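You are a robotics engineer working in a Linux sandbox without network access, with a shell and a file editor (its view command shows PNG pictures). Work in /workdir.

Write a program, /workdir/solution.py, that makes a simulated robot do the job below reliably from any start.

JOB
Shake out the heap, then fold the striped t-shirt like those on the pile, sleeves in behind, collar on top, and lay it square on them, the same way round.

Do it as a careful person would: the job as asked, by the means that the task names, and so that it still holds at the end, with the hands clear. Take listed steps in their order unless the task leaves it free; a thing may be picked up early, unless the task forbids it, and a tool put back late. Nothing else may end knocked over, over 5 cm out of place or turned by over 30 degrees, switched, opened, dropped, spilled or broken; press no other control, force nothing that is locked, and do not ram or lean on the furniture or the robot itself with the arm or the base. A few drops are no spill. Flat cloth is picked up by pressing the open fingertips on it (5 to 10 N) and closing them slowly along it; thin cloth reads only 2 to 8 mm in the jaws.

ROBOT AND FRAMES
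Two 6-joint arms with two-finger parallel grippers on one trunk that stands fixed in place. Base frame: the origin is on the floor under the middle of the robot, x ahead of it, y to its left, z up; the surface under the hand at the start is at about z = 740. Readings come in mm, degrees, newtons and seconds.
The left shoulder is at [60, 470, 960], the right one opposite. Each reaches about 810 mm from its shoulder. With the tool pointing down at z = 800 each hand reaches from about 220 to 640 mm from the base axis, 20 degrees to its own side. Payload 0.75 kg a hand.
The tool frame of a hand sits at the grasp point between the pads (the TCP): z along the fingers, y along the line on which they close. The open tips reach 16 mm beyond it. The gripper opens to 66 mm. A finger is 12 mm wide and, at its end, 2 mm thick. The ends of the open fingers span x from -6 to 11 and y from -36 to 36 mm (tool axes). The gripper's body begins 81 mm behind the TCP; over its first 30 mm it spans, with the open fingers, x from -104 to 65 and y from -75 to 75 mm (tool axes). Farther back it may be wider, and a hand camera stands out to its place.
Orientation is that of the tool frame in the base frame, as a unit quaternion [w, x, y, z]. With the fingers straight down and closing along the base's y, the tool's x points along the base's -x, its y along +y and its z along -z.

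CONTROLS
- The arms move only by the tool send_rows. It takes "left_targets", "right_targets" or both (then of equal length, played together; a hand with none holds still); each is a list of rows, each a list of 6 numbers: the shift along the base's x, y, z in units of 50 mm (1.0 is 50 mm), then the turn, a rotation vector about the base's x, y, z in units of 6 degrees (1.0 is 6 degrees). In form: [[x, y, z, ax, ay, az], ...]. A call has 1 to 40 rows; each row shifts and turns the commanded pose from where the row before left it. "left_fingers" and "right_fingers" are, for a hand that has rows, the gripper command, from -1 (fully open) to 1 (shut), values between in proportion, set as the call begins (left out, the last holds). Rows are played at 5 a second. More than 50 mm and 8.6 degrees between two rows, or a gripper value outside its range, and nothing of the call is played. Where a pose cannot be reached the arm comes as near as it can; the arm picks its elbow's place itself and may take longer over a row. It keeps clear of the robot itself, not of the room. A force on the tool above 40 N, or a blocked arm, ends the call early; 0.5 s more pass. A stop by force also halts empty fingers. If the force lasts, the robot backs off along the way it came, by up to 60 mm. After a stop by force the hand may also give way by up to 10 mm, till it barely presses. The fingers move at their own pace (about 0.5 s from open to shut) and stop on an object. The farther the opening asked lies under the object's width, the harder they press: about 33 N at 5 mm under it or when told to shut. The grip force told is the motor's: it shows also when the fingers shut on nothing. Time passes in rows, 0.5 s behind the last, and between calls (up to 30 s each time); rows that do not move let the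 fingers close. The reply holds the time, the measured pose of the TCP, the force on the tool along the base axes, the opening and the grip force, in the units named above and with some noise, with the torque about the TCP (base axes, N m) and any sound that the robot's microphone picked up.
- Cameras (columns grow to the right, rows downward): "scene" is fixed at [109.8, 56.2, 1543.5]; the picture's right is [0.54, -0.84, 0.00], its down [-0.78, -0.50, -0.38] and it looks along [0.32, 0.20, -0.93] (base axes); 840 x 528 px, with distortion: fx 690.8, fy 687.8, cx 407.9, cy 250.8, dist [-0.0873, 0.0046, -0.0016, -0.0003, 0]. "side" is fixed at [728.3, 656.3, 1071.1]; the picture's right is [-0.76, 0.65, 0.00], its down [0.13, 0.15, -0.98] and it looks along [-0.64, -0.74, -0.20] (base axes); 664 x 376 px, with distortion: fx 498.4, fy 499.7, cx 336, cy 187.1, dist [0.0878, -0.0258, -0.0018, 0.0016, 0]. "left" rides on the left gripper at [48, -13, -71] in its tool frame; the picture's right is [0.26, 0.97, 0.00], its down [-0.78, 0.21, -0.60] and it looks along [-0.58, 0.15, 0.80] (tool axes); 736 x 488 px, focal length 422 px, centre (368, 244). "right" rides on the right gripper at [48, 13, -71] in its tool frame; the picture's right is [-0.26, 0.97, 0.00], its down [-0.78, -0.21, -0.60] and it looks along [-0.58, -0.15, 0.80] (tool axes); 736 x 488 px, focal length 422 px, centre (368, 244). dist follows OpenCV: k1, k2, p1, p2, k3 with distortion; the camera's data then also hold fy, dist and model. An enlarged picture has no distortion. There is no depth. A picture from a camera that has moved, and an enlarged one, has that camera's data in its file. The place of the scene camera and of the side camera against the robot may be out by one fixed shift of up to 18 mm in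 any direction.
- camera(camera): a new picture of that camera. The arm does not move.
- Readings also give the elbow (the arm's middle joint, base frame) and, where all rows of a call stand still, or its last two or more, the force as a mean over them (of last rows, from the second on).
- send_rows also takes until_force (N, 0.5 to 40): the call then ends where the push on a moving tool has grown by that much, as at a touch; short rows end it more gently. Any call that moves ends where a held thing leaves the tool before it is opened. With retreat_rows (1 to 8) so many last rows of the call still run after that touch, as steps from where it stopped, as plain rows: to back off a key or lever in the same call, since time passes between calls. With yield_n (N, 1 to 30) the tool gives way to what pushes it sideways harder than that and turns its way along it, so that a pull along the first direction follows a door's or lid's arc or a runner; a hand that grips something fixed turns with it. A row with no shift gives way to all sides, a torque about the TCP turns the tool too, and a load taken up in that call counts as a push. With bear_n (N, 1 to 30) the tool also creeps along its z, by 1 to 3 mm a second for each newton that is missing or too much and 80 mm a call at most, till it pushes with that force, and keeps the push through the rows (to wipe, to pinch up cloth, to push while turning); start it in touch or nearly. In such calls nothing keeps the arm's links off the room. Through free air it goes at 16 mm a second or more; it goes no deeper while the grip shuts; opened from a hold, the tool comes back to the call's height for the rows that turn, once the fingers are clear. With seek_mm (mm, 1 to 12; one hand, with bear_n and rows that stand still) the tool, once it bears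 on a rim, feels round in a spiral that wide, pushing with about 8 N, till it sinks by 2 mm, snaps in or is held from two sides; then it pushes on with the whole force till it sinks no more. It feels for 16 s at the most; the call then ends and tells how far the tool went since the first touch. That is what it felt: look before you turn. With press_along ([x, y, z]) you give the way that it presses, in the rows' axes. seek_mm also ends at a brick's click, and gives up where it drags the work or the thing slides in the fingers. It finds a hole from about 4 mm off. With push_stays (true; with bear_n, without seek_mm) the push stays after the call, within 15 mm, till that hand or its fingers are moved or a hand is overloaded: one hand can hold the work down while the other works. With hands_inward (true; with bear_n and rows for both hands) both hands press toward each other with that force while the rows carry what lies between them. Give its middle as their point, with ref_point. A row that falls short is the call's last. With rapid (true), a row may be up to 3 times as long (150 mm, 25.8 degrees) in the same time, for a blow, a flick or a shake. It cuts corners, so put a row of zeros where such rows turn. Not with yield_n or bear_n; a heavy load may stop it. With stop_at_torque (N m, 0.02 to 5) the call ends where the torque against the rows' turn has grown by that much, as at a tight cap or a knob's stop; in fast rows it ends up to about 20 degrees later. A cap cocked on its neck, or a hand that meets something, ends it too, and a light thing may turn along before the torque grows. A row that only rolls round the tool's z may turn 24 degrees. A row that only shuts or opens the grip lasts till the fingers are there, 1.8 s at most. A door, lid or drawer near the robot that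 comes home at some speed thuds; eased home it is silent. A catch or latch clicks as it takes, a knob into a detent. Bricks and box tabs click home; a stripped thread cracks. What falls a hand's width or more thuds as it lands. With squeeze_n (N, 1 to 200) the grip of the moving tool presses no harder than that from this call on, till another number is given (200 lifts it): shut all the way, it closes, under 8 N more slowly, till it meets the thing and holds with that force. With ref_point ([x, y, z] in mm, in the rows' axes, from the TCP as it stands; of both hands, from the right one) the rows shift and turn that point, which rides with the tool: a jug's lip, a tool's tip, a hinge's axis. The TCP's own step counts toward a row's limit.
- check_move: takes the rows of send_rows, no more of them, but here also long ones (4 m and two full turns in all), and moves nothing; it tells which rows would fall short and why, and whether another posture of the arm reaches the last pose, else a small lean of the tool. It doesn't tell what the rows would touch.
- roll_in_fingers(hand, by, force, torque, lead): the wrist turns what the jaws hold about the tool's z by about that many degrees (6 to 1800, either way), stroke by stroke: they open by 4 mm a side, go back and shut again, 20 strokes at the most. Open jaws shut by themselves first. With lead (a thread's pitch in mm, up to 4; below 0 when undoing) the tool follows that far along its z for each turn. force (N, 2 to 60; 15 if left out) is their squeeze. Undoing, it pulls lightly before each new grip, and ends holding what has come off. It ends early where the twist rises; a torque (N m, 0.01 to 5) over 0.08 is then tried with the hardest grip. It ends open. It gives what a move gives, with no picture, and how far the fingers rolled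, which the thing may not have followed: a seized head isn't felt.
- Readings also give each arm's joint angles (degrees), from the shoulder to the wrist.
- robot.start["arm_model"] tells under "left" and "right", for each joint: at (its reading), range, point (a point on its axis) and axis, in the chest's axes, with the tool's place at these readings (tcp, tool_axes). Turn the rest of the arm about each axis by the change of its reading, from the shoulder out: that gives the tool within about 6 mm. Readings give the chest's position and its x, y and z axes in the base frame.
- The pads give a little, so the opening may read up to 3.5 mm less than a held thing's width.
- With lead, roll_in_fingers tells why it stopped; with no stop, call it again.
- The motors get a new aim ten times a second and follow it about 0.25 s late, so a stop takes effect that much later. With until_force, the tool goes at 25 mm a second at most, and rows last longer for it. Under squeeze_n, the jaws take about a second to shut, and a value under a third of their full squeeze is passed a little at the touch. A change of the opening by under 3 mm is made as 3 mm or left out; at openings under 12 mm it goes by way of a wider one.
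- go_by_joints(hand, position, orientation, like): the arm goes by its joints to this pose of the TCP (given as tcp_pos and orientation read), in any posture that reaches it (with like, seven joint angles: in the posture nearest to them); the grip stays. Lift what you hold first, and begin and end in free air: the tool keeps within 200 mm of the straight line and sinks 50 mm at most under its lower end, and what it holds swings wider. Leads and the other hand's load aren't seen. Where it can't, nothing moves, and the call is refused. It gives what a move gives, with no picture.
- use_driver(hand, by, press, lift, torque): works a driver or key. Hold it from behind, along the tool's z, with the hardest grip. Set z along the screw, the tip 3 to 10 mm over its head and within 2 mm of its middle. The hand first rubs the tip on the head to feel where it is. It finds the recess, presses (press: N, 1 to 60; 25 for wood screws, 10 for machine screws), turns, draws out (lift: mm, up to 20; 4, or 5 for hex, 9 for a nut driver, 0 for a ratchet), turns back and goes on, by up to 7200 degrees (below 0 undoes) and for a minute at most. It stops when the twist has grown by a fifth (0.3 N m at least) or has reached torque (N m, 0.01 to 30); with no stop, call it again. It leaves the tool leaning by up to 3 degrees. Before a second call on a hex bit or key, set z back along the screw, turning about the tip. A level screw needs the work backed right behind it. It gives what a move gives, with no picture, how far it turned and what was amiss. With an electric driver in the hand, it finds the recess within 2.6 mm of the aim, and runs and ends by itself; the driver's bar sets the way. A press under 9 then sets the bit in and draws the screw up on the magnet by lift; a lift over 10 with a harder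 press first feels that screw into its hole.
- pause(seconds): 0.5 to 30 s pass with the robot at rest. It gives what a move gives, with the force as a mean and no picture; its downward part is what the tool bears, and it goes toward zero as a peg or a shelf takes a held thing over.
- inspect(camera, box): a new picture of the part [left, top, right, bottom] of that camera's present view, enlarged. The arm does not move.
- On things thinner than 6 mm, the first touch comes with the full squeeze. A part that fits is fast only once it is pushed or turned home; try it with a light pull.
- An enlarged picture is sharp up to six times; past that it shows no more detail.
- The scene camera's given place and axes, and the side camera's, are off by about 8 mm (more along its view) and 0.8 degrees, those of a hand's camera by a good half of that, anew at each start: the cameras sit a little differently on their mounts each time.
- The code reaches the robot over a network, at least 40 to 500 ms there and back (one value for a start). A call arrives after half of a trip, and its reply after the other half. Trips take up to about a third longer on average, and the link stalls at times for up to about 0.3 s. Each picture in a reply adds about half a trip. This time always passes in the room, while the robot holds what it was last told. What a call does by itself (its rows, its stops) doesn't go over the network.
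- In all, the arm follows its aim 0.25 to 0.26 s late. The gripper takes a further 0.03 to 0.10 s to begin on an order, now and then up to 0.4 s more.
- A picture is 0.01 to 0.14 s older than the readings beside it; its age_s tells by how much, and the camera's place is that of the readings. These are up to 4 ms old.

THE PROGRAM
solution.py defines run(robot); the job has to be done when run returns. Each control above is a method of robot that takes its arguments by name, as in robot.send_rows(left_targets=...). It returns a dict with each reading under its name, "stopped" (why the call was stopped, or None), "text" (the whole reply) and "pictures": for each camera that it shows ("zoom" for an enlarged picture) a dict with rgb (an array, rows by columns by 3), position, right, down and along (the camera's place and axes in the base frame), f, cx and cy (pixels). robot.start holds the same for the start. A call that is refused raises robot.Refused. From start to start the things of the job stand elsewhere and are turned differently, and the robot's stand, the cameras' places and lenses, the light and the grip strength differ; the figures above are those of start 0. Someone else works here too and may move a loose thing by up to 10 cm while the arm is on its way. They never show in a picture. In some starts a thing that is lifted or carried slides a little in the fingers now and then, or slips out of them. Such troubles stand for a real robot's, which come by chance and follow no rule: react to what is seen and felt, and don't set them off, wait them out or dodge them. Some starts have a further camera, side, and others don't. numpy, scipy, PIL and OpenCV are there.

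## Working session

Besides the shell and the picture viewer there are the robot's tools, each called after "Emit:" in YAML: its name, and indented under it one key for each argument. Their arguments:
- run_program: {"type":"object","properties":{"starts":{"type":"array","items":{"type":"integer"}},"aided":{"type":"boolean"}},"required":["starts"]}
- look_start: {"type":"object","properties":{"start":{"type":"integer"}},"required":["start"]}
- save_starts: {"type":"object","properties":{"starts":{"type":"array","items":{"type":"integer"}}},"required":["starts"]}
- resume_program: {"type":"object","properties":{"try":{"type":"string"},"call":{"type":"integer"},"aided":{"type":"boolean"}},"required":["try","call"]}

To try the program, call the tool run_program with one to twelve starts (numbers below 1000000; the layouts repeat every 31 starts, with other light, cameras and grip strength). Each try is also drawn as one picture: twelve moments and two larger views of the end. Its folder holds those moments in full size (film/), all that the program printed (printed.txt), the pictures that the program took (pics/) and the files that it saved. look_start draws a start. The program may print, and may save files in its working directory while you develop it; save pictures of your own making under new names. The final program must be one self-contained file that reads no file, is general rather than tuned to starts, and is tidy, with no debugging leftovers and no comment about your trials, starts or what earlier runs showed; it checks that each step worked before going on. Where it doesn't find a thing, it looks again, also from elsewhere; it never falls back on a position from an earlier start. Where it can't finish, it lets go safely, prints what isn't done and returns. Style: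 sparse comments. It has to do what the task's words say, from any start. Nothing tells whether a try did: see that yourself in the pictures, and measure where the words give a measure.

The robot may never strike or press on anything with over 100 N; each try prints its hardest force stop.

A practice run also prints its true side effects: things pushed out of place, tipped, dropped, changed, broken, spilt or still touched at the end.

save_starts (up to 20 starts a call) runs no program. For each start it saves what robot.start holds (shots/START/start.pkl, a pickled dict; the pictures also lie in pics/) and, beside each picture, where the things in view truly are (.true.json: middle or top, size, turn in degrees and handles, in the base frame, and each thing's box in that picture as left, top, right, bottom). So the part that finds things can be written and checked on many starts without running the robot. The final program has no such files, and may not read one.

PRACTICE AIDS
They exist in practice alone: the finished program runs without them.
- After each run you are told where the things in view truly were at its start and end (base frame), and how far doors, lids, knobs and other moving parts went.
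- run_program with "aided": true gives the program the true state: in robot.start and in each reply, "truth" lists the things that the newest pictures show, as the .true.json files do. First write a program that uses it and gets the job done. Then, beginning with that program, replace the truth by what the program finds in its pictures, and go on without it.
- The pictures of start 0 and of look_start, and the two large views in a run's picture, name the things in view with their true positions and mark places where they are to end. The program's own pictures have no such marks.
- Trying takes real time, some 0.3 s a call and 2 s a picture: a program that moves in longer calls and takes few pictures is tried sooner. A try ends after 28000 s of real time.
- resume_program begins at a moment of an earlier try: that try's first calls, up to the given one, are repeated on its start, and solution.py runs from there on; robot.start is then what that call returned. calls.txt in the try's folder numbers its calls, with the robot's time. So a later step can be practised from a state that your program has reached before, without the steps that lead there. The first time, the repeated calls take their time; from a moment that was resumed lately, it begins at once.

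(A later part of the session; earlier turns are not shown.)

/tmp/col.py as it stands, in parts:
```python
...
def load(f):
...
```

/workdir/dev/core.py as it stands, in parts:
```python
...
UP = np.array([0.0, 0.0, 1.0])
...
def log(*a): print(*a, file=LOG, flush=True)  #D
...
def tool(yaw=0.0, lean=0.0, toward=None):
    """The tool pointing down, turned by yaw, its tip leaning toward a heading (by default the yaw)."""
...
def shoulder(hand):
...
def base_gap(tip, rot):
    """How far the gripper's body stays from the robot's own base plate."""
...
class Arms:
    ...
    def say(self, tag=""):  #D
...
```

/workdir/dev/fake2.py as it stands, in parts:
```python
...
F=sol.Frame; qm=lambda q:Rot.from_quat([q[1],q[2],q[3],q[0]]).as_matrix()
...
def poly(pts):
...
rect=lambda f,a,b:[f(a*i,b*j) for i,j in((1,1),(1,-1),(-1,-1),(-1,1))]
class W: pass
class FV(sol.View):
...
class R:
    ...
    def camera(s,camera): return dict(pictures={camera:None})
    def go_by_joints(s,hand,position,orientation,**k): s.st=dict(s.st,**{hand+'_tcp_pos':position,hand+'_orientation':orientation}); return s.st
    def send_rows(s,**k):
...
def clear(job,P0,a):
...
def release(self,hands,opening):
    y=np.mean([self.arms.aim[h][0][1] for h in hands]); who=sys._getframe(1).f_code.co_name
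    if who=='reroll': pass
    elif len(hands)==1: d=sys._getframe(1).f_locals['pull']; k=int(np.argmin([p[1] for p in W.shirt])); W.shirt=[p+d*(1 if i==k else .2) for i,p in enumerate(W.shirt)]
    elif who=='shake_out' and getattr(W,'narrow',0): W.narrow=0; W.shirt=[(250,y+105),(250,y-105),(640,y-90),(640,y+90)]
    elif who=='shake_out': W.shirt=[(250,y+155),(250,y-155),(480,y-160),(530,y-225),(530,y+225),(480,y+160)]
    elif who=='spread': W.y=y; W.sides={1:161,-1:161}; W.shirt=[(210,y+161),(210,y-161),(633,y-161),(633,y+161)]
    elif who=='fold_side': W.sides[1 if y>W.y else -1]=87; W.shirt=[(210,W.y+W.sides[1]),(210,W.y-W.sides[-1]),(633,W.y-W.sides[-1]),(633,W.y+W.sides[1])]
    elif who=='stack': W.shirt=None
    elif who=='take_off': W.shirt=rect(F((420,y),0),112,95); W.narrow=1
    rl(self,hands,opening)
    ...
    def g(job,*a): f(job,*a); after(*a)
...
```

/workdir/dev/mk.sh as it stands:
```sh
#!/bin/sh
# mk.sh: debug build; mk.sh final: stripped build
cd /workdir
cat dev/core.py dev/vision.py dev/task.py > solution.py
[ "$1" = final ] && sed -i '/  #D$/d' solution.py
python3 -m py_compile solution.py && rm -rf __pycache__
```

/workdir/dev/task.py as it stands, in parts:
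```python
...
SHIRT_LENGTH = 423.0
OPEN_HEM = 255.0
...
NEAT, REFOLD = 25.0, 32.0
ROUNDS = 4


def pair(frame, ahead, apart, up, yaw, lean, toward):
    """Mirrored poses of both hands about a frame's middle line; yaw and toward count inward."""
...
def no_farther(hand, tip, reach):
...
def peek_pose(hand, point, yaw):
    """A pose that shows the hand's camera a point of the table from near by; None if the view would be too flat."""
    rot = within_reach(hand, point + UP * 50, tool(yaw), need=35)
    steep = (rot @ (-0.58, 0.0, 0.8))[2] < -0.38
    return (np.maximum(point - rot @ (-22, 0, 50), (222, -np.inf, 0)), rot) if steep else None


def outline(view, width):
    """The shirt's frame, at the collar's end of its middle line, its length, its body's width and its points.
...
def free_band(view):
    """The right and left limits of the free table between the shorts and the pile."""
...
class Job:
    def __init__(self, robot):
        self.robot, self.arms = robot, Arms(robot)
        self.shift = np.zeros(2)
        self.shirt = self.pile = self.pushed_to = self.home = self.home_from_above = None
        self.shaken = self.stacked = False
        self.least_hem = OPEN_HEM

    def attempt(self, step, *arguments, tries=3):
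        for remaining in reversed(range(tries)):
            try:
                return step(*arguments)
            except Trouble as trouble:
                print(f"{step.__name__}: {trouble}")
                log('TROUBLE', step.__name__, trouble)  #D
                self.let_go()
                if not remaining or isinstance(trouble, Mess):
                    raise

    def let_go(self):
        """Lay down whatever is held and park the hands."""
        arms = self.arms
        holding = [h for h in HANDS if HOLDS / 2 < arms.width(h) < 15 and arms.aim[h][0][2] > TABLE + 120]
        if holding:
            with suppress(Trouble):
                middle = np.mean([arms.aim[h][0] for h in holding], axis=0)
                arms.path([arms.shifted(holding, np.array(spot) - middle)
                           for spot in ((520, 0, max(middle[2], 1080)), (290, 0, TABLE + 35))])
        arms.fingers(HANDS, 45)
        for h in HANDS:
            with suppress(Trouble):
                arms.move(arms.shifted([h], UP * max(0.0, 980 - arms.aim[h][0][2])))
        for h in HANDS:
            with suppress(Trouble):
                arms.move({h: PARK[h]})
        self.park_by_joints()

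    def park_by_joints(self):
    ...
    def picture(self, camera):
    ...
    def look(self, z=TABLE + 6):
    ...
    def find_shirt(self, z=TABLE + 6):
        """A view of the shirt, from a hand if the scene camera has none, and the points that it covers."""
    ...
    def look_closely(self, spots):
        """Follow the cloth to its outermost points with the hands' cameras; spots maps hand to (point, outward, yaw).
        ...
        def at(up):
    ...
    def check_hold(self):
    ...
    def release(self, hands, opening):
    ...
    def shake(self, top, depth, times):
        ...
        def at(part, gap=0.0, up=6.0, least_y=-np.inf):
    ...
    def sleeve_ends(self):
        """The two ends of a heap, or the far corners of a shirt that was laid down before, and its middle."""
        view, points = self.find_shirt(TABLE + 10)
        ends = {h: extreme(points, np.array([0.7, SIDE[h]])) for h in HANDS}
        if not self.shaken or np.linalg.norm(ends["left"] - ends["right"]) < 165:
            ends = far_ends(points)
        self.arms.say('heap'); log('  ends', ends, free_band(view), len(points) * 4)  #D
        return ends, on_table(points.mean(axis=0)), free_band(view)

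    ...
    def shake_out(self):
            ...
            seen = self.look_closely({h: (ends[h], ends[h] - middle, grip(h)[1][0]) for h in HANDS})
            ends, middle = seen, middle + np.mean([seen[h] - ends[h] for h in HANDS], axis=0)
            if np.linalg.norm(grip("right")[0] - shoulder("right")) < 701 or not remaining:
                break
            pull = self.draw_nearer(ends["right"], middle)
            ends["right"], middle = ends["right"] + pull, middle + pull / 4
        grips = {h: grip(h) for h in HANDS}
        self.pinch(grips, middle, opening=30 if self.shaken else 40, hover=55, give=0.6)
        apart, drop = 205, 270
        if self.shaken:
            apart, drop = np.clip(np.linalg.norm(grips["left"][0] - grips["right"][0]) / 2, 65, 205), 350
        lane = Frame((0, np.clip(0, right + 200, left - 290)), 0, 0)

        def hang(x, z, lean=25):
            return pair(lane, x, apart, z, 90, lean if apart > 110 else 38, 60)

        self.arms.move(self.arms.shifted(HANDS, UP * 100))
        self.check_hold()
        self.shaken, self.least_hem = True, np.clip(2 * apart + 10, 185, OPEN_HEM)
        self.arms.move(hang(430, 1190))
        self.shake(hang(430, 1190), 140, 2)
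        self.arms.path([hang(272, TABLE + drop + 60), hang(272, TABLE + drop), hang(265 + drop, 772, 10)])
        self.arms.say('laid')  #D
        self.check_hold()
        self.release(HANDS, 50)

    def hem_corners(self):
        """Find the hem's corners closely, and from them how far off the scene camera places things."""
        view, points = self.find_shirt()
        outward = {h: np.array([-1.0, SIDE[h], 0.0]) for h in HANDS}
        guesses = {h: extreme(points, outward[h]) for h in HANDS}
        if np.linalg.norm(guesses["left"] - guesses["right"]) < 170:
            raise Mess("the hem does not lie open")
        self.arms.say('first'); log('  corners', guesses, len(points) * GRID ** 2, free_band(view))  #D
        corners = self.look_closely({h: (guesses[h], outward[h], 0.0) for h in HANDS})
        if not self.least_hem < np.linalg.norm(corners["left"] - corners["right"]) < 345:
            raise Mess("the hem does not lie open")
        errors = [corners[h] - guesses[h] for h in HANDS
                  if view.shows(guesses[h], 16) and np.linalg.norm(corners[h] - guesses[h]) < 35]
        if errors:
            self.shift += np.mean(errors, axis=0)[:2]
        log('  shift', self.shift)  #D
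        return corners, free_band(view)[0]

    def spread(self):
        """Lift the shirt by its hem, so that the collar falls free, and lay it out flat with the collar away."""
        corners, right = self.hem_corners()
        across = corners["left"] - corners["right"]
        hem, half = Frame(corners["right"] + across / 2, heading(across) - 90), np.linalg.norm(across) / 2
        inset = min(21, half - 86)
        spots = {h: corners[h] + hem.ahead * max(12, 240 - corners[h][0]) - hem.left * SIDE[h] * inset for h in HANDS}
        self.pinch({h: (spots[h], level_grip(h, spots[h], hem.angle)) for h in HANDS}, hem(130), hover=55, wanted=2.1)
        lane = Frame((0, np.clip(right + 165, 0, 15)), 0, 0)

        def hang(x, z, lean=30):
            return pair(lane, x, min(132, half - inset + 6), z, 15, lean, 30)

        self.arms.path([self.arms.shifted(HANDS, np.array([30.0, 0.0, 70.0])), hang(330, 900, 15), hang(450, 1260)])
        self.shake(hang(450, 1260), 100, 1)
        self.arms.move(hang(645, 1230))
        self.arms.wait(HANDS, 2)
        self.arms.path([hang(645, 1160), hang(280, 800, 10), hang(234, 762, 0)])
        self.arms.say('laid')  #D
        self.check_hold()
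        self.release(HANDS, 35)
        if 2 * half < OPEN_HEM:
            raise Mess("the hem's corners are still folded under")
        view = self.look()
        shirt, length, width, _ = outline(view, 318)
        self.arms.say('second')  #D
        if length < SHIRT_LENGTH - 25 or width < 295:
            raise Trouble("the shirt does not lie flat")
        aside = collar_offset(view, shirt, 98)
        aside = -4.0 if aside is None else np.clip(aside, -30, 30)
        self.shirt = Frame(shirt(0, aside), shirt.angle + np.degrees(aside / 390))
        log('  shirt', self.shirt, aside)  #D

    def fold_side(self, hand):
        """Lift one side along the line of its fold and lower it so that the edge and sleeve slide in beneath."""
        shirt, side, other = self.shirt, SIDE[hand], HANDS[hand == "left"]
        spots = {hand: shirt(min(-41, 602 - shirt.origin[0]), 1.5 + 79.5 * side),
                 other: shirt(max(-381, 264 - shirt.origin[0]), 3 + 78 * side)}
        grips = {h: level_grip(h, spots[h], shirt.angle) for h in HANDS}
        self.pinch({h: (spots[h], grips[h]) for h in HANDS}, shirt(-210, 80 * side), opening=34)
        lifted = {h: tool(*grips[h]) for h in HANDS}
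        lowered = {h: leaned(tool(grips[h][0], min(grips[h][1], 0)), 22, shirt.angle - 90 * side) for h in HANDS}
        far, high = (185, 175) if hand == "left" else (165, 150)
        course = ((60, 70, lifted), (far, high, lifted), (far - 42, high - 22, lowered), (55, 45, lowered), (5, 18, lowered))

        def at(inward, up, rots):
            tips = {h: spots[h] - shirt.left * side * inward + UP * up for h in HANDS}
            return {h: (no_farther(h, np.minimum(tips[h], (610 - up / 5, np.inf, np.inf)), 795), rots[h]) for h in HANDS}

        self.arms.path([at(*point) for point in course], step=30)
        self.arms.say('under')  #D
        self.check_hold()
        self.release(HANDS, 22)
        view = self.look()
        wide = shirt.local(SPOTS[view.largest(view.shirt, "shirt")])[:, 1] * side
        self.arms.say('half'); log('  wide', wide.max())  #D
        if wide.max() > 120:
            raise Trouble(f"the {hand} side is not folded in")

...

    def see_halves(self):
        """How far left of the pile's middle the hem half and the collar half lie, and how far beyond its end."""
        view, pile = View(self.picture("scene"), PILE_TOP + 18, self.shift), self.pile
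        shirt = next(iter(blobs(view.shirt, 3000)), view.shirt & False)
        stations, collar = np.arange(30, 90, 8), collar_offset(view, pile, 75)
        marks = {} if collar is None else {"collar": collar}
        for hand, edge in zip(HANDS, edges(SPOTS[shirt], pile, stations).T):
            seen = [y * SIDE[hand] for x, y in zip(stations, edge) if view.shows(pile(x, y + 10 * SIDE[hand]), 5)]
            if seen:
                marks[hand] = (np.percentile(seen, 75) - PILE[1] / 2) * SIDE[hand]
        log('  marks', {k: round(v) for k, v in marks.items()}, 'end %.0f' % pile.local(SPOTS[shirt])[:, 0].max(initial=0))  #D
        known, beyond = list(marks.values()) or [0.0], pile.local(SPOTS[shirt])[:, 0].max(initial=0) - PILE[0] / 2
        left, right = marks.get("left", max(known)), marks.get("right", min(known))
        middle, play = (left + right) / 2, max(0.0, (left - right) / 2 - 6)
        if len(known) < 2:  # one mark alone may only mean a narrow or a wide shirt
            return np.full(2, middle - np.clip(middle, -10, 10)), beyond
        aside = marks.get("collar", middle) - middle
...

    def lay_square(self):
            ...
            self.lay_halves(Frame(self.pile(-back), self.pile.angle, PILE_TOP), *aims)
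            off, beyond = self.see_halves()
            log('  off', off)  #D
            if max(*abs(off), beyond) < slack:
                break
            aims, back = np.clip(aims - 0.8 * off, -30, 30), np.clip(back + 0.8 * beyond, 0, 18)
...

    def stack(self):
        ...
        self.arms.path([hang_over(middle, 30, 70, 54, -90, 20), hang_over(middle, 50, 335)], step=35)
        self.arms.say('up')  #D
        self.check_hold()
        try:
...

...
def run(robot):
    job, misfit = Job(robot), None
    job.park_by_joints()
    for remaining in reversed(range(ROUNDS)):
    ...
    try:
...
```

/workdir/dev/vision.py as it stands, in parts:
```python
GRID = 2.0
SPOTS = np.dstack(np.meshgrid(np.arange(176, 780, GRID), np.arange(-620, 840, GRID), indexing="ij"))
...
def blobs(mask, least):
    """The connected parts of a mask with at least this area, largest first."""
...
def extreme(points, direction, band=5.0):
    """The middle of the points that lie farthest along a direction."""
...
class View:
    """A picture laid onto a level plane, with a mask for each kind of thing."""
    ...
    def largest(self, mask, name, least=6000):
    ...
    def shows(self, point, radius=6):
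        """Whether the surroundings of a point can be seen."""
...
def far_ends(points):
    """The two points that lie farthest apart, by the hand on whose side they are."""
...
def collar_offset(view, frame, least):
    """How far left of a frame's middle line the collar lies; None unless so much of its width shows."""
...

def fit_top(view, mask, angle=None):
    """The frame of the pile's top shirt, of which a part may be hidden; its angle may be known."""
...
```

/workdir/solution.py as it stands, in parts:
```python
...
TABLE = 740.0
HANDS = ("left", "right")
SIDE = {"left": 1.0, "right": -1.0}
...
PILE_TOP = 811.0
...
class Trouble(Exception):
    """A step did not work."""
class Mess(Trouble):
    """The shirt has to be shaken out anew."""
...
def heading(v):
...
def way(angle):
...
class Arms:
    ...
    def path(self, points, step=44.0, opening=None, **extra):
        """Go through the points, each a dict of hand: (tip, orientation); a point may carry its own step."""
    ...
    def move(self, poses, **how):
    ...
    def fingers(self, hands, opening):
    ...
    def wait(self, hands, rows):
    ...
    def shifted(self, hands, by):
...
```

```bash
cd /workdir && cp dev/task.py dev/task_035.py && cp solution.py dev/solution_035.py && python3 - <<'E'
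import json
s=open('dev/task.py').read()
def rep(a,b):
    global s
    assert s.count(a)==1,(s.count(a),a); s=s.replace(a,b)
rep("ROUNDS = 4\n",'ROUNDS = 7\nFAR_CORNERS, LEFT_CORNERS = {"left": 55, "right": -55}, {"left": 45, "right": 135}\n')
rep("        self.least_hem = OPEN_HEM\n","        self.least_hem, self.shake_by = OPEN_HEM, None\n")
rep('''        if holding:
            with suppress(Trouble):
                middle = np.mean([arms.aim[h][0] for h in holding], axis=0)
                arms.path([arms.shifted(holding, np.array(spot) - middle)
                           for spot in ((520, 0, max(middle[2], 1080)), (290, 0, TABLE + 35))])
''','''        if holding:
            self.shake_by, tips = None, np.array([arms.aim[h][0] for h in holding])
            extra = np.ptp(tips[:, 0]) / 2
            with suppress(Trouble):
                arms.path([arms.shifted(holding, np.array(spot) - tips.mean(axis=0))
                           for spot in ((540 - extra, 0, 1270 - extra), (280 + extra, 0, TABLE + 35))])
''')
rep('''        """The two ends of a heap, or the far corners of a shirt that was laid down before, and its middle."""
        view, points = self.find_shirt(TABLE + 10)
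        ends = {h: extreme(points, np.array([0.7, SIDE[h]])) for h in HANDS}
        if not self.shaken or np.linalg.norm(ends["left"] - ends["right"]) < 165:
            ends = far_ends(points)
''','''        """The two ends of a heap, or the chosen corners of a shirt that was laid down before, and its middle."""
        view, points = self.find_shirt(TABLE + 10)
        ends = self.shake_by and {h: extreme(points, way(self.shake_by[h])) for h in HANDS}
        if not ends or np.linalg.norm(ends["left"] - ends["right"]) < 165:
            ends = far_ends(points)
''')
rep('''        apart, drop = 205, 270
        if self.shaken:
            apart, drop = np.clip(np.linalg.norm(grips["left"][0] - grips["right"][0]) / 2, 65, 205), 350
''','''        apart, descent = 205, ((272, 1070), (272, 1010), (535, 772, 10))
        if self.shaken:
            apart = np.clip(np.linalg.norm(grips["left"][0] - grips["right"][0]) / 2, 65, 205)
            descent = ((400, 1260), (272, 1260), (290, 1170), (600, 772, 10))
''')
rep('''        self.shaken, self.least_hem = True, np.clip(2 * apart + 10, 185, OPEN_HEM)
        self.arms.move(hang(430, 1190))
''','''        self.shaken, self.shake_by, self.least_hem = True, None, np.clip(2 * apart + 10, 185, OPEN_HEM)
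        self.arms.move(hang(430, 1190))
        self.fault('shake')  #D
''')
rep('''        self.arms.path([hang(272, TABLE + drop + 60), hang(272, TABLE + drop), hang(265 + drop, 772, 10)])
        self.arms.say('laid')  #D
        self.check_hold()
        self.release(HANDS, 50)
''','''        self.arms.path([hang(*spot) for spot in descent])
        self.arms.say('laid')  #D
        self.check_hold()
        self.release(HANDS, 50)
        self.shake_by = FAR_CORNERS
''')
rep('''        """Find the hem's corners closely, and from them how far off the scene camera places things."""
        view, points = self.find_shirt()
        outward = {h: np.array([-1.0, SIDE[h], 0.0]) for h in HANDS}
        guesses = {h: extreme(points, outward[h]) for h in HANDS}
        if np.linalg.norm(guesses["left"] - guesses["right"]) < 170:
            raise Mess("the hem does not lie open")
        self.arms.say('first'); log('  corners', guesses, len(points) * GRID ** 2, free_band(view))  #D
        corners = self.look_closely({h: (guesses[h], outward[h], 0.0) for h in HANDS})
        if not self.least_hem < np.linalg.norm(corners["left"] - corners["right"]) < 345:
            raise Mess("the hem does not lie open")
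''','''        """Find the hem's corners closely, and from them how far off the scene camera places things.

        If the hem lies at the far end, those of a side take their place, which gives the shirt a quarter turn.
        """
        def check_gap(pair, least):
            if np.linalg.norm(pair["left"] - pair["right"]) < least:
                self.shake_by = None
                raise Mess("the hem does not lie open")

        view, points = self.find_shirt()
        edge = 180 + np.clip(collar_astray(view, points), -90, 90)
        outward = {h: way(edge - 45 * SIDE[h]) for h in HANDS}
        guesses = {h: extreme(points, outward[h]) for h in HANDS}
        self.arms.say('first'); log('  corners', guesses, len(points) * GRID ** 2, free_band(view), 'edge', edge)  #D
        check_gap(guesses, 170)
        corners = self.look_closely({h: (guesses[h], outward[h], 0.0) for h in HANDS})
        check_gap(corners, self.least_hem)
''')
rep('''        spots = {h: corners[h] + hem.ahead * max(12, 240 - corners[h][0]) - hem.left * SIDE[h] * inset for h in HANDS}
''','''        spots = {h: np.maximum(no_farther(h, corners[h] + hem.ahead * 12 - hem.left * SIDE[h] * inset, 700), (240, -np.inf, 0))
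                 for h in HANDS}
''')
rep('''            return pair(lane, x, min(132, half - inset + 6), z, 15, lean, 30)
''','''            return pair(lane, x, np.clip(132, half - inset - 20, half - inset + 6), z, 15, lean, 30)
''')
rep('''        self.shake(hang(450, 1260), 100, 1)
''','''        self.fault('spread')  #D
        self.shake(hang(450, 1260), 100, 1)
''')
rep('''        self.release(HANDS, 35)
        if 2 * half < OPEN_HEM:
            raise Mess("the hem's corners are still folded under")
        view = self.look()
        shirt, length, width, _ = outline(view, 318)
        self.arms.say('second')  #D
        if length < SHIRT_LENGTH - 25 or width < 295:
            raise Trouble("the shirt does not lie flat")
''','''        self.release(HANDS, 35)
        self.shake_by = FAR_CORNERS
        if 2 * half < OPEN_HEM:
            raise Mess("the hem's corners are still folded under")
        self.note_spread_shirt()

    def note_spread_shirt(self):
        view = self.look()
        self.arms.say('second')  #D
        if collar_astray(view, SPOTS[view.largest(view.shirt, "shirt")]):
            raise Trouble("the collar does not lie at the far end")
        shirt, length, width, _ = outline(view, 318)
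        if length < SHIRT_LENGTH - 25 or width < 295:
            raise Trouble("the shirt does not lie flat")
        log('  navy', view.navy.sum() * 4, view.shows(shirt(-20), 55), collar_offset(view, shirt, 85))  #D
        if view.shows(shirt(-20), 55) and collar_offset(view, shirt, 85) is not None and view.navy.sum() * GRID ** 2 < 2000:
            self.shake_by = LEFT_CORNERS  # laid down by these, it turns over
            raise Mess("the shirt lies on its front")
''')
rep('''        log('  shirt', self.shirt, aside)  #D
''','''        log('  shirt', self.shirt, aside)  #D
        if self.plan == 'done': raise StopIteration  #D
''')
rep('''        self.arms.path([at(*point) for point in course], step=30)
''','''        if self.plan.startswith('fold'): self.arms.path([at(*point) for point in course[:2]], step=30); self.fault('fold')  #D
        self.arms.path([at(*point) for point in course], step=30)
''')
rep('''        self.arms.say('up')  #D
''','''        self.arms.say('up'); self.fault('stack')  #D
''')
# pleat
rep('''        """How far left of the pile's middle the hem half and the collar half lie, and how far beyond its end."""
        view, pile = View(self.picture("scene"), PILE_TOP + 18, self.shift), self.pile
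''','''        """How far left of the pile's middle the hem half and the collar half lie, and how far beyond its end."""
        pile = self.pile
''')
rep("def see_halves(self):","def see_halves(self, view):")
rep('''            off, beyond = self.see_halves()
            log('  off', off)  #D
            if max(*abs(off), beyond) < slack:
''','''            view = View(self.picture("scene"), PILE_TOP + 18, self.shift)
            off, beyond = self.see_halves(view)
            pleated = slack == 11 and collar_offset(view, self.pile, 88) is None
            log('  off', off, pleated)  #D
            if max(*abs(off), beyond) < slack and not pleated:
''')
plans=dict(zip(range(290,302),['shake left','shake right','shake left','shake right','spread left','none','spread right','shake both','stack left','fold right','shake left','shake right']))
table=[(json.load(open(f'runs/035_start{k}/pics/000_right.json'))['position'],v) for k,v in plans.items()]
table=[([round(x) for x in p],v) for p,v in table]; print(table)
rep('''    def attempt(self, step''',f'''        self.plan = min({table}, key=lambda t: np.linalg.norm(np.array(t[0]) - robot.start['pictures']['right']['position']))[1]; log('PLAN', self.plan)  #D
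    def fault(self, where):  #D
        if self.plan.startswith(where):  #D
            hands = [h for h in HANDS if self.plan.endswith((h, 'both'))]; self.plan = 'done'  #D
            self.arms.fingers(hands, 30); self.arms.wait(hands, 3); self.arms.fingers(hands, 0); self.check_hold()  #D
    def attempt(self, step''')
rep('''    job, misfit = Job(robot), None
''','''    with suppress(StopIteration): return run2(robot)  #D
    return  #D
def run2(robot):  #D
    job, misfit = Job(robot), None
''')
open('dev/task.py','w').write(s)
v=open('dev/vision.py').read()
v=v.replace('''def fit_top(view''','''def collar_astray(view, points):
    """The heading from the shirt's middle to its collar; 0 if that lies at the far end or does not show."""
    for patch in blobs(view.navy, 400)[:1]:
        angle = heading(SPOTS[patch].mean(axis=0) - points.mean(axis=0))
        if abs(angle) > 40:
            return angle
    return 0.0


def fit_top(view''')
open('dev/vision.py','w').write(v)
E
dev/mk.sh; cat dev/fake2.py | head -60
```

```text
[([240, 45, 1047], 'shake left'), ([317, -248, 1167], 'shake right'), ([297, -67, 1047], 'shake left'), ([302, -42, 1047], 'shake right'), ([243, 4, 1111], 'spread left'), ([241, -2, 1131], 'none'), ([218, -101, 1155], 'spread right'), ([299, -54, 1047], 'shake both'), ([292, -89, 1071], 'stack left'), ([231, -67, 1123], 'fold right'), ([298, -64, 1095], 'shake left'), ([292, -84, 1048], 'shake right')]
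"""Kinematic dry run of the real task code with synthetic masks: reach, joint limits, gaps, push planning."""
import pickle, json, sys, glob, numpy as np, importlib.util, os, cv2
from scipy.spatial.transform import Rotation as Rot
os.chdir('/tmp')
spec=importlib.util.spec_from_file_location('sol','/workdir/solution.py'); sol=importlib.util.module_from_spec(spec); spec.loader.exec_module(sol)
F=sol.Frame; qm=lambda q:Rot.from_quat([q[1],q[2],q[3],q[0]]).as_matrix()
O=np.array([(65,15),(20,75),(-20,75),(-104,10),(-104,-10),(-20,-75),(20,-75),(65,-15)],float)
O=np.concatenate([O+(np.roll(O,-1,0)-O)*f for f in (0,1/3,2/3)])
BOX=np.array([[x,y,z] for z in (-81,-111) for x,y in O]+[[0,0,z] for z in (16,-30,-160,-200)])
def rolls(h,tip,R):
    w=tip-R[:,2]*215.7-sol.shoulder(h); out,d=np.hypot(*w[:2]),min(605,np.linalg.norm(w))
    t=np.arctan2(out,w[2])-np.arccos(np.clip((305.9**2+d*d-300**2)/(2*305.9*d),-1,1)); r=sol.unit([w[0],w[1],0])
    f=sol.unit(w-305.9*(np.sin(t)*r+np.cos(t)*sol.UP)); n=np.cross(sol.UP,r); a=sol.unit(np.cross(f,R[:,2]))
    ang=lambda u,v,ax:np.degrees(np.arctan2(np.cross(u,v)@ax,u@v))
    return ang(n,a,f),ang(a,R[:,1],R[:,2]),np.degrees(np.arccos(f@R[:,2]))
def poly(pts):
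    m=np.zeros(sol.SPOTS.shape[:2],'u1'); p=np.array(pts)[:,:2]; cv2.fillPoly(m,[np.stack([(p[:,1]+620)/2,(p[:,0]-176)/2],1).round().astype('i4')],1); return m>0
rect=lambda f,a,b:[f(a*i,b*j) for i,j in((1,1),(1,-1),(-1,-1),(-1,1))]
class W: pass
class FV(sol.View):
    def __init__(s,pic,z,shift=0):
        s.shirt=poly(W.shirt if W.shirt is not None else rect(W.pile,112,98)); s.red=poly(rect(W.pile,114,94))&~s.shirt; s.green=poly([(406,W.tip),(300,W.tip-150),(520,W.tip-150)])
        s.inside=s.known=np.ones_like(s.red); s.light=s.red*0.; s.navy=poly(rect(F(W.pile(85),W.pile.angle),20,50))
sol.View=FV
class R:
    class Refused(Exception): pass
    def __init__(s,n):
        s.start=pickle.load(open(f'/workdir/shots/{n}/start.pkl','rb')); T={}
        for k in (n,n+31):
            for f in glob.glob(f'/workdir/shots/{k}/pics/*.true.json'):
                for t in json.load(open(f))['things']: T[t['name']]=t
        p=T.get('t-shirt board',dict(centre=[380,430],yaw=-90)); W.pile=W.home=F(p['centre'],p['yaw']+90); W.tip=max(c[1] for c in T['green shorts']['corners']) if 'green shorts' in T else -285
        s.start['truth']=list(T.values()); h=T['striped t-shirt']; c=np.array(h['centre']); A,B=[np.array(q)+sol.unit(q-c)*12 for q in h['own_corners'][2:]]; n_=np.cross(sol.UP,sol.unit(B-A))
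        W.shirt=[A,c+n_*85,B,c-n_*85]; s.st=dict(s.start); s.n=0; s.msgs=[]; s.pushes=0; s.rel=0; s.prev={}
    def camera(s,camera): return dict(pictures={camera:None})
    def go_by_joints(s,hand,position,orientation,**k): s.st=dict(s.st,**{hand+'_tcp_pos':position,hand+'_orientation':orientation}); return s.st
    def send_rows(s,**k):
        st=dict(s.st); s.n+=1
        P={h:(np.array(st[h+'_tcp_pos']),qm(st[h+'_orientation'])) for h in sol.HANDS}
        n=max(len(k.get(h+'_targets',[])) for h in sol.HANDS); assert n<=40
        bad={}
        def note(key,val,lim,*info):
            if val<lim and (key not in bad or val<bad[key][0]): bad[key]=(round(val),*info)
        for i in range(n):
            for h in sol.HANDS:
                rows=k.get(h+'_targets')
                if not rows: continue
                r=np.array(rows[i]); lim=3 if k.get('rapid') else 1; p,Rm=P[h]
                assert np.linalg.norm(r[:3])<=lim+1e-6 and np.linalg.norm(r[3:])*6<=8.6*lim,r
                p=p+r[:3]*50; Rm=Rot.from_rotvec(r[3:]*6,degrees=True).as_matrix()@Rm; P[h]=p,Rm; tip=p+Rm[:,2]*16; at=(h[0],*[int(v) for v in tip],'lean',round(np.degrees(np.arccos(min(1,-Rm[2,2])))))
                note('margin',sol.margin(h,tip,Rm),8,*at); note('plate',sol.base_gap(tip,Rm),-1,*at); B=p+BOX[:48]@Rm.T; note('low',B[:,2].min(),756,*at)
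                j5,j7,j6=rolls(h,tip,Rm); note('j7',175-abs(j7),6,*at); note('j5',120-abs(j5),0,*at); note('j6',j6,8,*at)
                if s.pushes==0 or not W.pushing:
                    L=abs(W.pile.local(B))-(115,95); note('pile',np.maximum(L.max(1),B[:,2]-811).min(),4,*at)
            A,B=[p+BOX@Rm.T for p,Rm in P.values()]; note('gap',np.linalg.norm(A[:,None]-B,axis=2).min(),26)
        if bad: s.msgs.append((s.n,[f.function for f in __import__('inspect').stack()[2:7] if f.function not in('path','move','run','<module>')],bad))
        for h,(p,Rm) in P.items():
            q=Rot.from_matrix(Rm).as_quat(); st[h+'_tcp_pos']=list(p); st[h+'_orientation']=[q[3],*q[:3]]
            if h+'_fingers' in k: st[h+'_gripper_width']=max(4,(1-k[h+'_fingers'])*33)
        st['t']+=n*0.2+0.6; s.st=st; return st
```

```bash
cd /workdir && sed -n 60,120p dev/fake2.py | cut -c1-250; cat > dev/fake3.py <<'E'
"""Kinematic dry run of the recovery steps on a flat shirt at several headings."""
src=open('/workdir/dev/fake2.py').read().split('\n'); exec('\n'.join(src[:60]))
def flat(f): return [f(a,b) for a,b in ((-211,159),(70,159),(60,205),(170,190),(200,60),(200,-60),(170,-190),(60,-205),(70,-159),(-211,-159))]
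init=FV.__init__
def patched(s,*a):
    init(s,*a); s.navy=poly(rect(F(W.f(180),W.f.angle),25,50))
FV.__init__=patched
for name,f,step,by in (('near',F((440,0),175),'spread',0),('near',F((440,0),-175),'spread',0),('collar left',F((410,0),90),'spread',0),('collar right',F((400,0),-90),'spread',0),('diag',F((430,0),135),'spread',0),
                       ('back',F((425,0),0),'shake_out',sol.LEFT_CORNERS),('far',F((425,0),0),'shake_out',sol.FAR_CORNERS),('ends',F((425,0),45),'shake_out',None)):
    r=R(1); W.pile=F((350,420),0); W.pushing=False; W.f=f; W.shirt=flat(f); job=sol.Job(r); job.plan='none'; job.park_by_joints(); job.shaken=True; job.shake_by=by
    pinch=job.pinch
    def show(g,*a,**k): print('   grips',{h:(p.round(),np.round(o),round(np.linalg.norm(p-sol.shoulder(h)))) for h,(p,o) in g.items()}); return pinch(g,*a,**k)
    job.pinch=show; print(name,step)
    try: getattr(job,step)()
    except sol.Trouble as t: print('  ',t)
    for m in r.msgs: print('  ',m)
    r.msgs.clear(); job.arms.last=r.st
    if name=='ends':
        for h in sol.HANDS:
            job.arms.move({h:(np.array([430,205*sol.SIDE[h],1190.]),sol.tool(-90*sol.SIDE[h],25))}); job.arms.fingers([h],0); job.let_go(); print(r.msgs)
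E
python3 dev/fake3.py | cut -c1-260
```

```text
        st['t']+=n*0.2+0.6; s.st=st; return st
W.pushing=False
pb=sol.Job.push_board
def clear(job,P0,a):
    if W.shirt is None or a[0]<0: return
    d=np.linalg.norm(sol.SPOTS[poly(W.shirt)][:,None]-np.array([P0(x,-160)[:2] for x in(-110,-50,0,50,110)]),axis=2).min()
    if d<5: job.robot.msgs.append(('near shirt',round(d)))
def push(self,*a,**k):
    self.note_home(); self.robot.pushes+=1; W.pushing=True; P0=self.pile; pb(self,*a,**k); a=(a[0],*np.clip((a[1]*2.9,a[2]*4.3),-abs(a[0]),abs(a[0]))/(2.9,4.3)); clear(self,P0,a); W.pushing=False
    e=np.random.randn(3)*(7,3,3); f=F(F(P0.origin,P0.angle+a[1]/2)(a[2]+e[0]+W.pile.origin[0]-P0.origin[0],a[0]+e[1]),P0.angle+a[1]+e[2]); W.pile=f; self.robot.track.append(W.pile)
sol.Job.push_board=push
rl=sol.Job.release
def release(self,hands,opening):
    y=np.mean([self.arms.aim[h][0][1] for h in hands]); who=sys._getframe(1).f_code.co_name
    if who=='reroll': pass
    elif len(hands)==1: d=sys._getframe(1).f_locals['pull']; k=int(np.argmin([p[1] for p in W.shirt])); W.shirt=[p+d*(1 if i==k else .2) for i,p in enumerate(W.shirt)]
    elif who=='shake_out' and getattr(W,'narrow',0): W.narrow=0; W.shirt=[(250,y+105),(250,y-105),(640,y-90),(640,y+90)]
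    elif who=='shake_out': W.shirt=[(250,y+155),(250,y-155),(480,y-160),(530,y-225),(530,y+225),(480,y+160)]
    elif who=='spread': W.y=y; W.sides={1:161,-1:161}; W.shirt=[(210,y+161),(210,y-161),(633,y-161),(633,y+161)]
    elif who=='fold_side': W.sides[1 if y>W.y else -1]=87; W.shirt=[(210,W.y+W.sides[1]),(210,W.y-W.sides[-1]),(633,W.y-W.sides[-1]),(633,W.y+W.sides[1])]
    elif who=='stack': W.shirt=None
    elif who=='take_off': W.shirt=rect(F((420,y),0),112,95); W.narrow=1
    rl(self,hands,opening)
sol.Job.release=release
sol.Job.see_halves=lambda self:(np.array([-12.,12.])*W.sg,9.)
W.sg=int(os.environ.get('SG',1))
def wrapf(name,after):
    f=getattr(sol,name)
    def g(job,*a): f(job,*a); after(*a)
    setattr(sol,name,g)
def setp(x,y): W.shirt=rect(F((x,y),0),112,90)
if hasattr(sol,'peel'):
    wrapf('peel',lambda h,far,end,kind:setp(end+100,W.y)); wrapf('carry',lambda t,*a:setp(*t.origin[:2]))
if hasattr(sol,'s2'):
    wrapf('s2',lambda *a:setp(375,0)); wrapf('tuck',lambda *a:setp(360,0)); wrapf('carry',lambda G,s,t:setp(*t.origin[:2]))
    sn=sol.snap
    def snap(job,tag):
        if tag=='far': W.shirt=rect(F((520,0),0),170,90)
        sn(job,tag)
    sol.snap=snap
for n in (map(int,sys.argv[1:]) if sys.argv[1:] else range(31)):
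    r=R(n); r.track=[]; sol.run(r); print(n,'calls',r.n,'t',round(r.st['t']),W.home,r.track)
    for m in r.msgs[:7]: print('    ',*m)
near spread
   grips {'left': (array([ 277., -158.,  740.]), array([ 90., -26.]), 700), 'right': (array([ 613., -162.,  740.]), array([70., 32.]), 670)}
   the collar does not lie at the far end
   (2, ['_send', 'look_closely', 'hem_corners', 'spread'], {'plate': (-12, 'l', 226, -145, 776, 'lean', 36)})
   (3, ['_send', 'pinch', 'show', 'spread'], {'plate': (-9, 'l', 247, -150, 784, 'lean', 30)})
near spread
   grips {'left': (array([613., 162., 740.]), array([-70.,  32.]), 670), 'right': (array([277., 158., 740.]), array([-90., -26.]), 700)}
   the collar does not lie at the far end
   (2, ['_send', 'look_closely', 'hem_corners', 'spread'], {'plate': (-12, 'r', 226, 145, 776, 'lean', 36)})
   (3, ['_send', 'pinch', 'show', 'spread'], {'plate': (-9, 'r', 247, 150, 784, 'lean', 30)})
collar left spread
   grips {'left': (array([ 264., -164.,  740.]), array([ 90., -26.]), 702), 'right': (array([ 545., -198.,  740.]), array([90.,  0.]), 598)}
   the collar does not lie at the far end
collar right spread
   grips {'left': (array([537., 198., 740.]), array([-90.,   0.]), 592), 'right': (array([254., 167., 740.]), array([-80., -30.]), 702)}
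   the collar does not lie at the far end
diag spread
   grips {'left': (array([258., -83., 740.]), array([ 81., -12.]), 627), 'right': (array([ 559., -132.,  740.]), array([81., 16.]), 641)}
   the collar does not lie at the far end
back shake_out
   grips {'left': (array([577., 168., 740.]), array([-65.,  20.]), 638), 'right': (array([236., 142., 740.]), array([120.,  28.]), 674)}
   (2, ['_send', 'look_closely', 'shake_out'], {'plate': (-13, 'r', 222, 118, 777, 'lean', 27)})
far shake_out
   grips {'left': (array([577., 168., 740.]), array([-65.,  20.]), 638), 'right': (array([ 577., -168.,  740.]), array([65., 20.]), 638)}
ends shake_out
   grips {'left': (array([412., 225., 740.]), array([-65.,  20.]), 482), 'right': (array([ 392., -233.,  740.]), array([65., 20.]), 463)}
[]
[]
```

```bash
cd /workdir && python3 - <<'E'
s=open('dev/task.py').read()
a='''    return (np.maximum(point - rot @ (-22, 0, 50), (222, -np.inf, 0)), rot) if steep else None
'''
b='''    tip = np.maximum(point - rot @ (-22, 0, 50), (222, -np.inf, 0))
    return (tip + (max(0.0, 4 - base_gap(tip, rot)) * 1.5, 0, 0), rot) if steep else None
'''
assert a in s; s=s.replace(a,b.replace("(tip + (max(0.0, 4 - base_gap(tip, rot)) * 1.5, 0, 0), rot)","(tip + UP * max(0.0, 4 - base_gap(tip, rot)) * 2, rot)"))
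open('dev/task.py','w').write(s)
f=open('dev/fake2.py').read().replace("lambda self:(np.array([-12.,12.])","lambda self,view:(np.array([-12.,12.])").replace("sol.View=FV\n","sol.View=FV; sol.collar_astray0=sol.collar_astray; sol.collar_astray=lambda *a:0.; sol.Job.fault=lambda *a:0\n")
open('dev/fake2.py','w').write(f)
f=open('dev/fake3.py').read().replace("init=FV","sol.collar_astray=sol.collar_astray0\ninit=FV"); open('dev/fake3.py','w').write(f)
E
dev/mk.sh; python3 dev/fake3.py | grep -v "grips\|collar does" | cut -c1-260; python3 dev/fake2.py 4 26 | cut -c1-200 | head
```

```text
near spread
near spread
collar left spread
collar right spread
diag spread
back shake_out
far shake_out
ends shake_out
[]
[]
4 calls 82 t 196 (388,488 @-16.0) [(374,441 @3.0), (342,217 @2.0), (379,438 @-1.8), (389,485 @-13.8)]
26 calls 89 t 211 (364,568 @16.0) [(370,502 @4.9), (336,224 @-1.3), (374,517 @0.6), (376,571 @16.9)]
```

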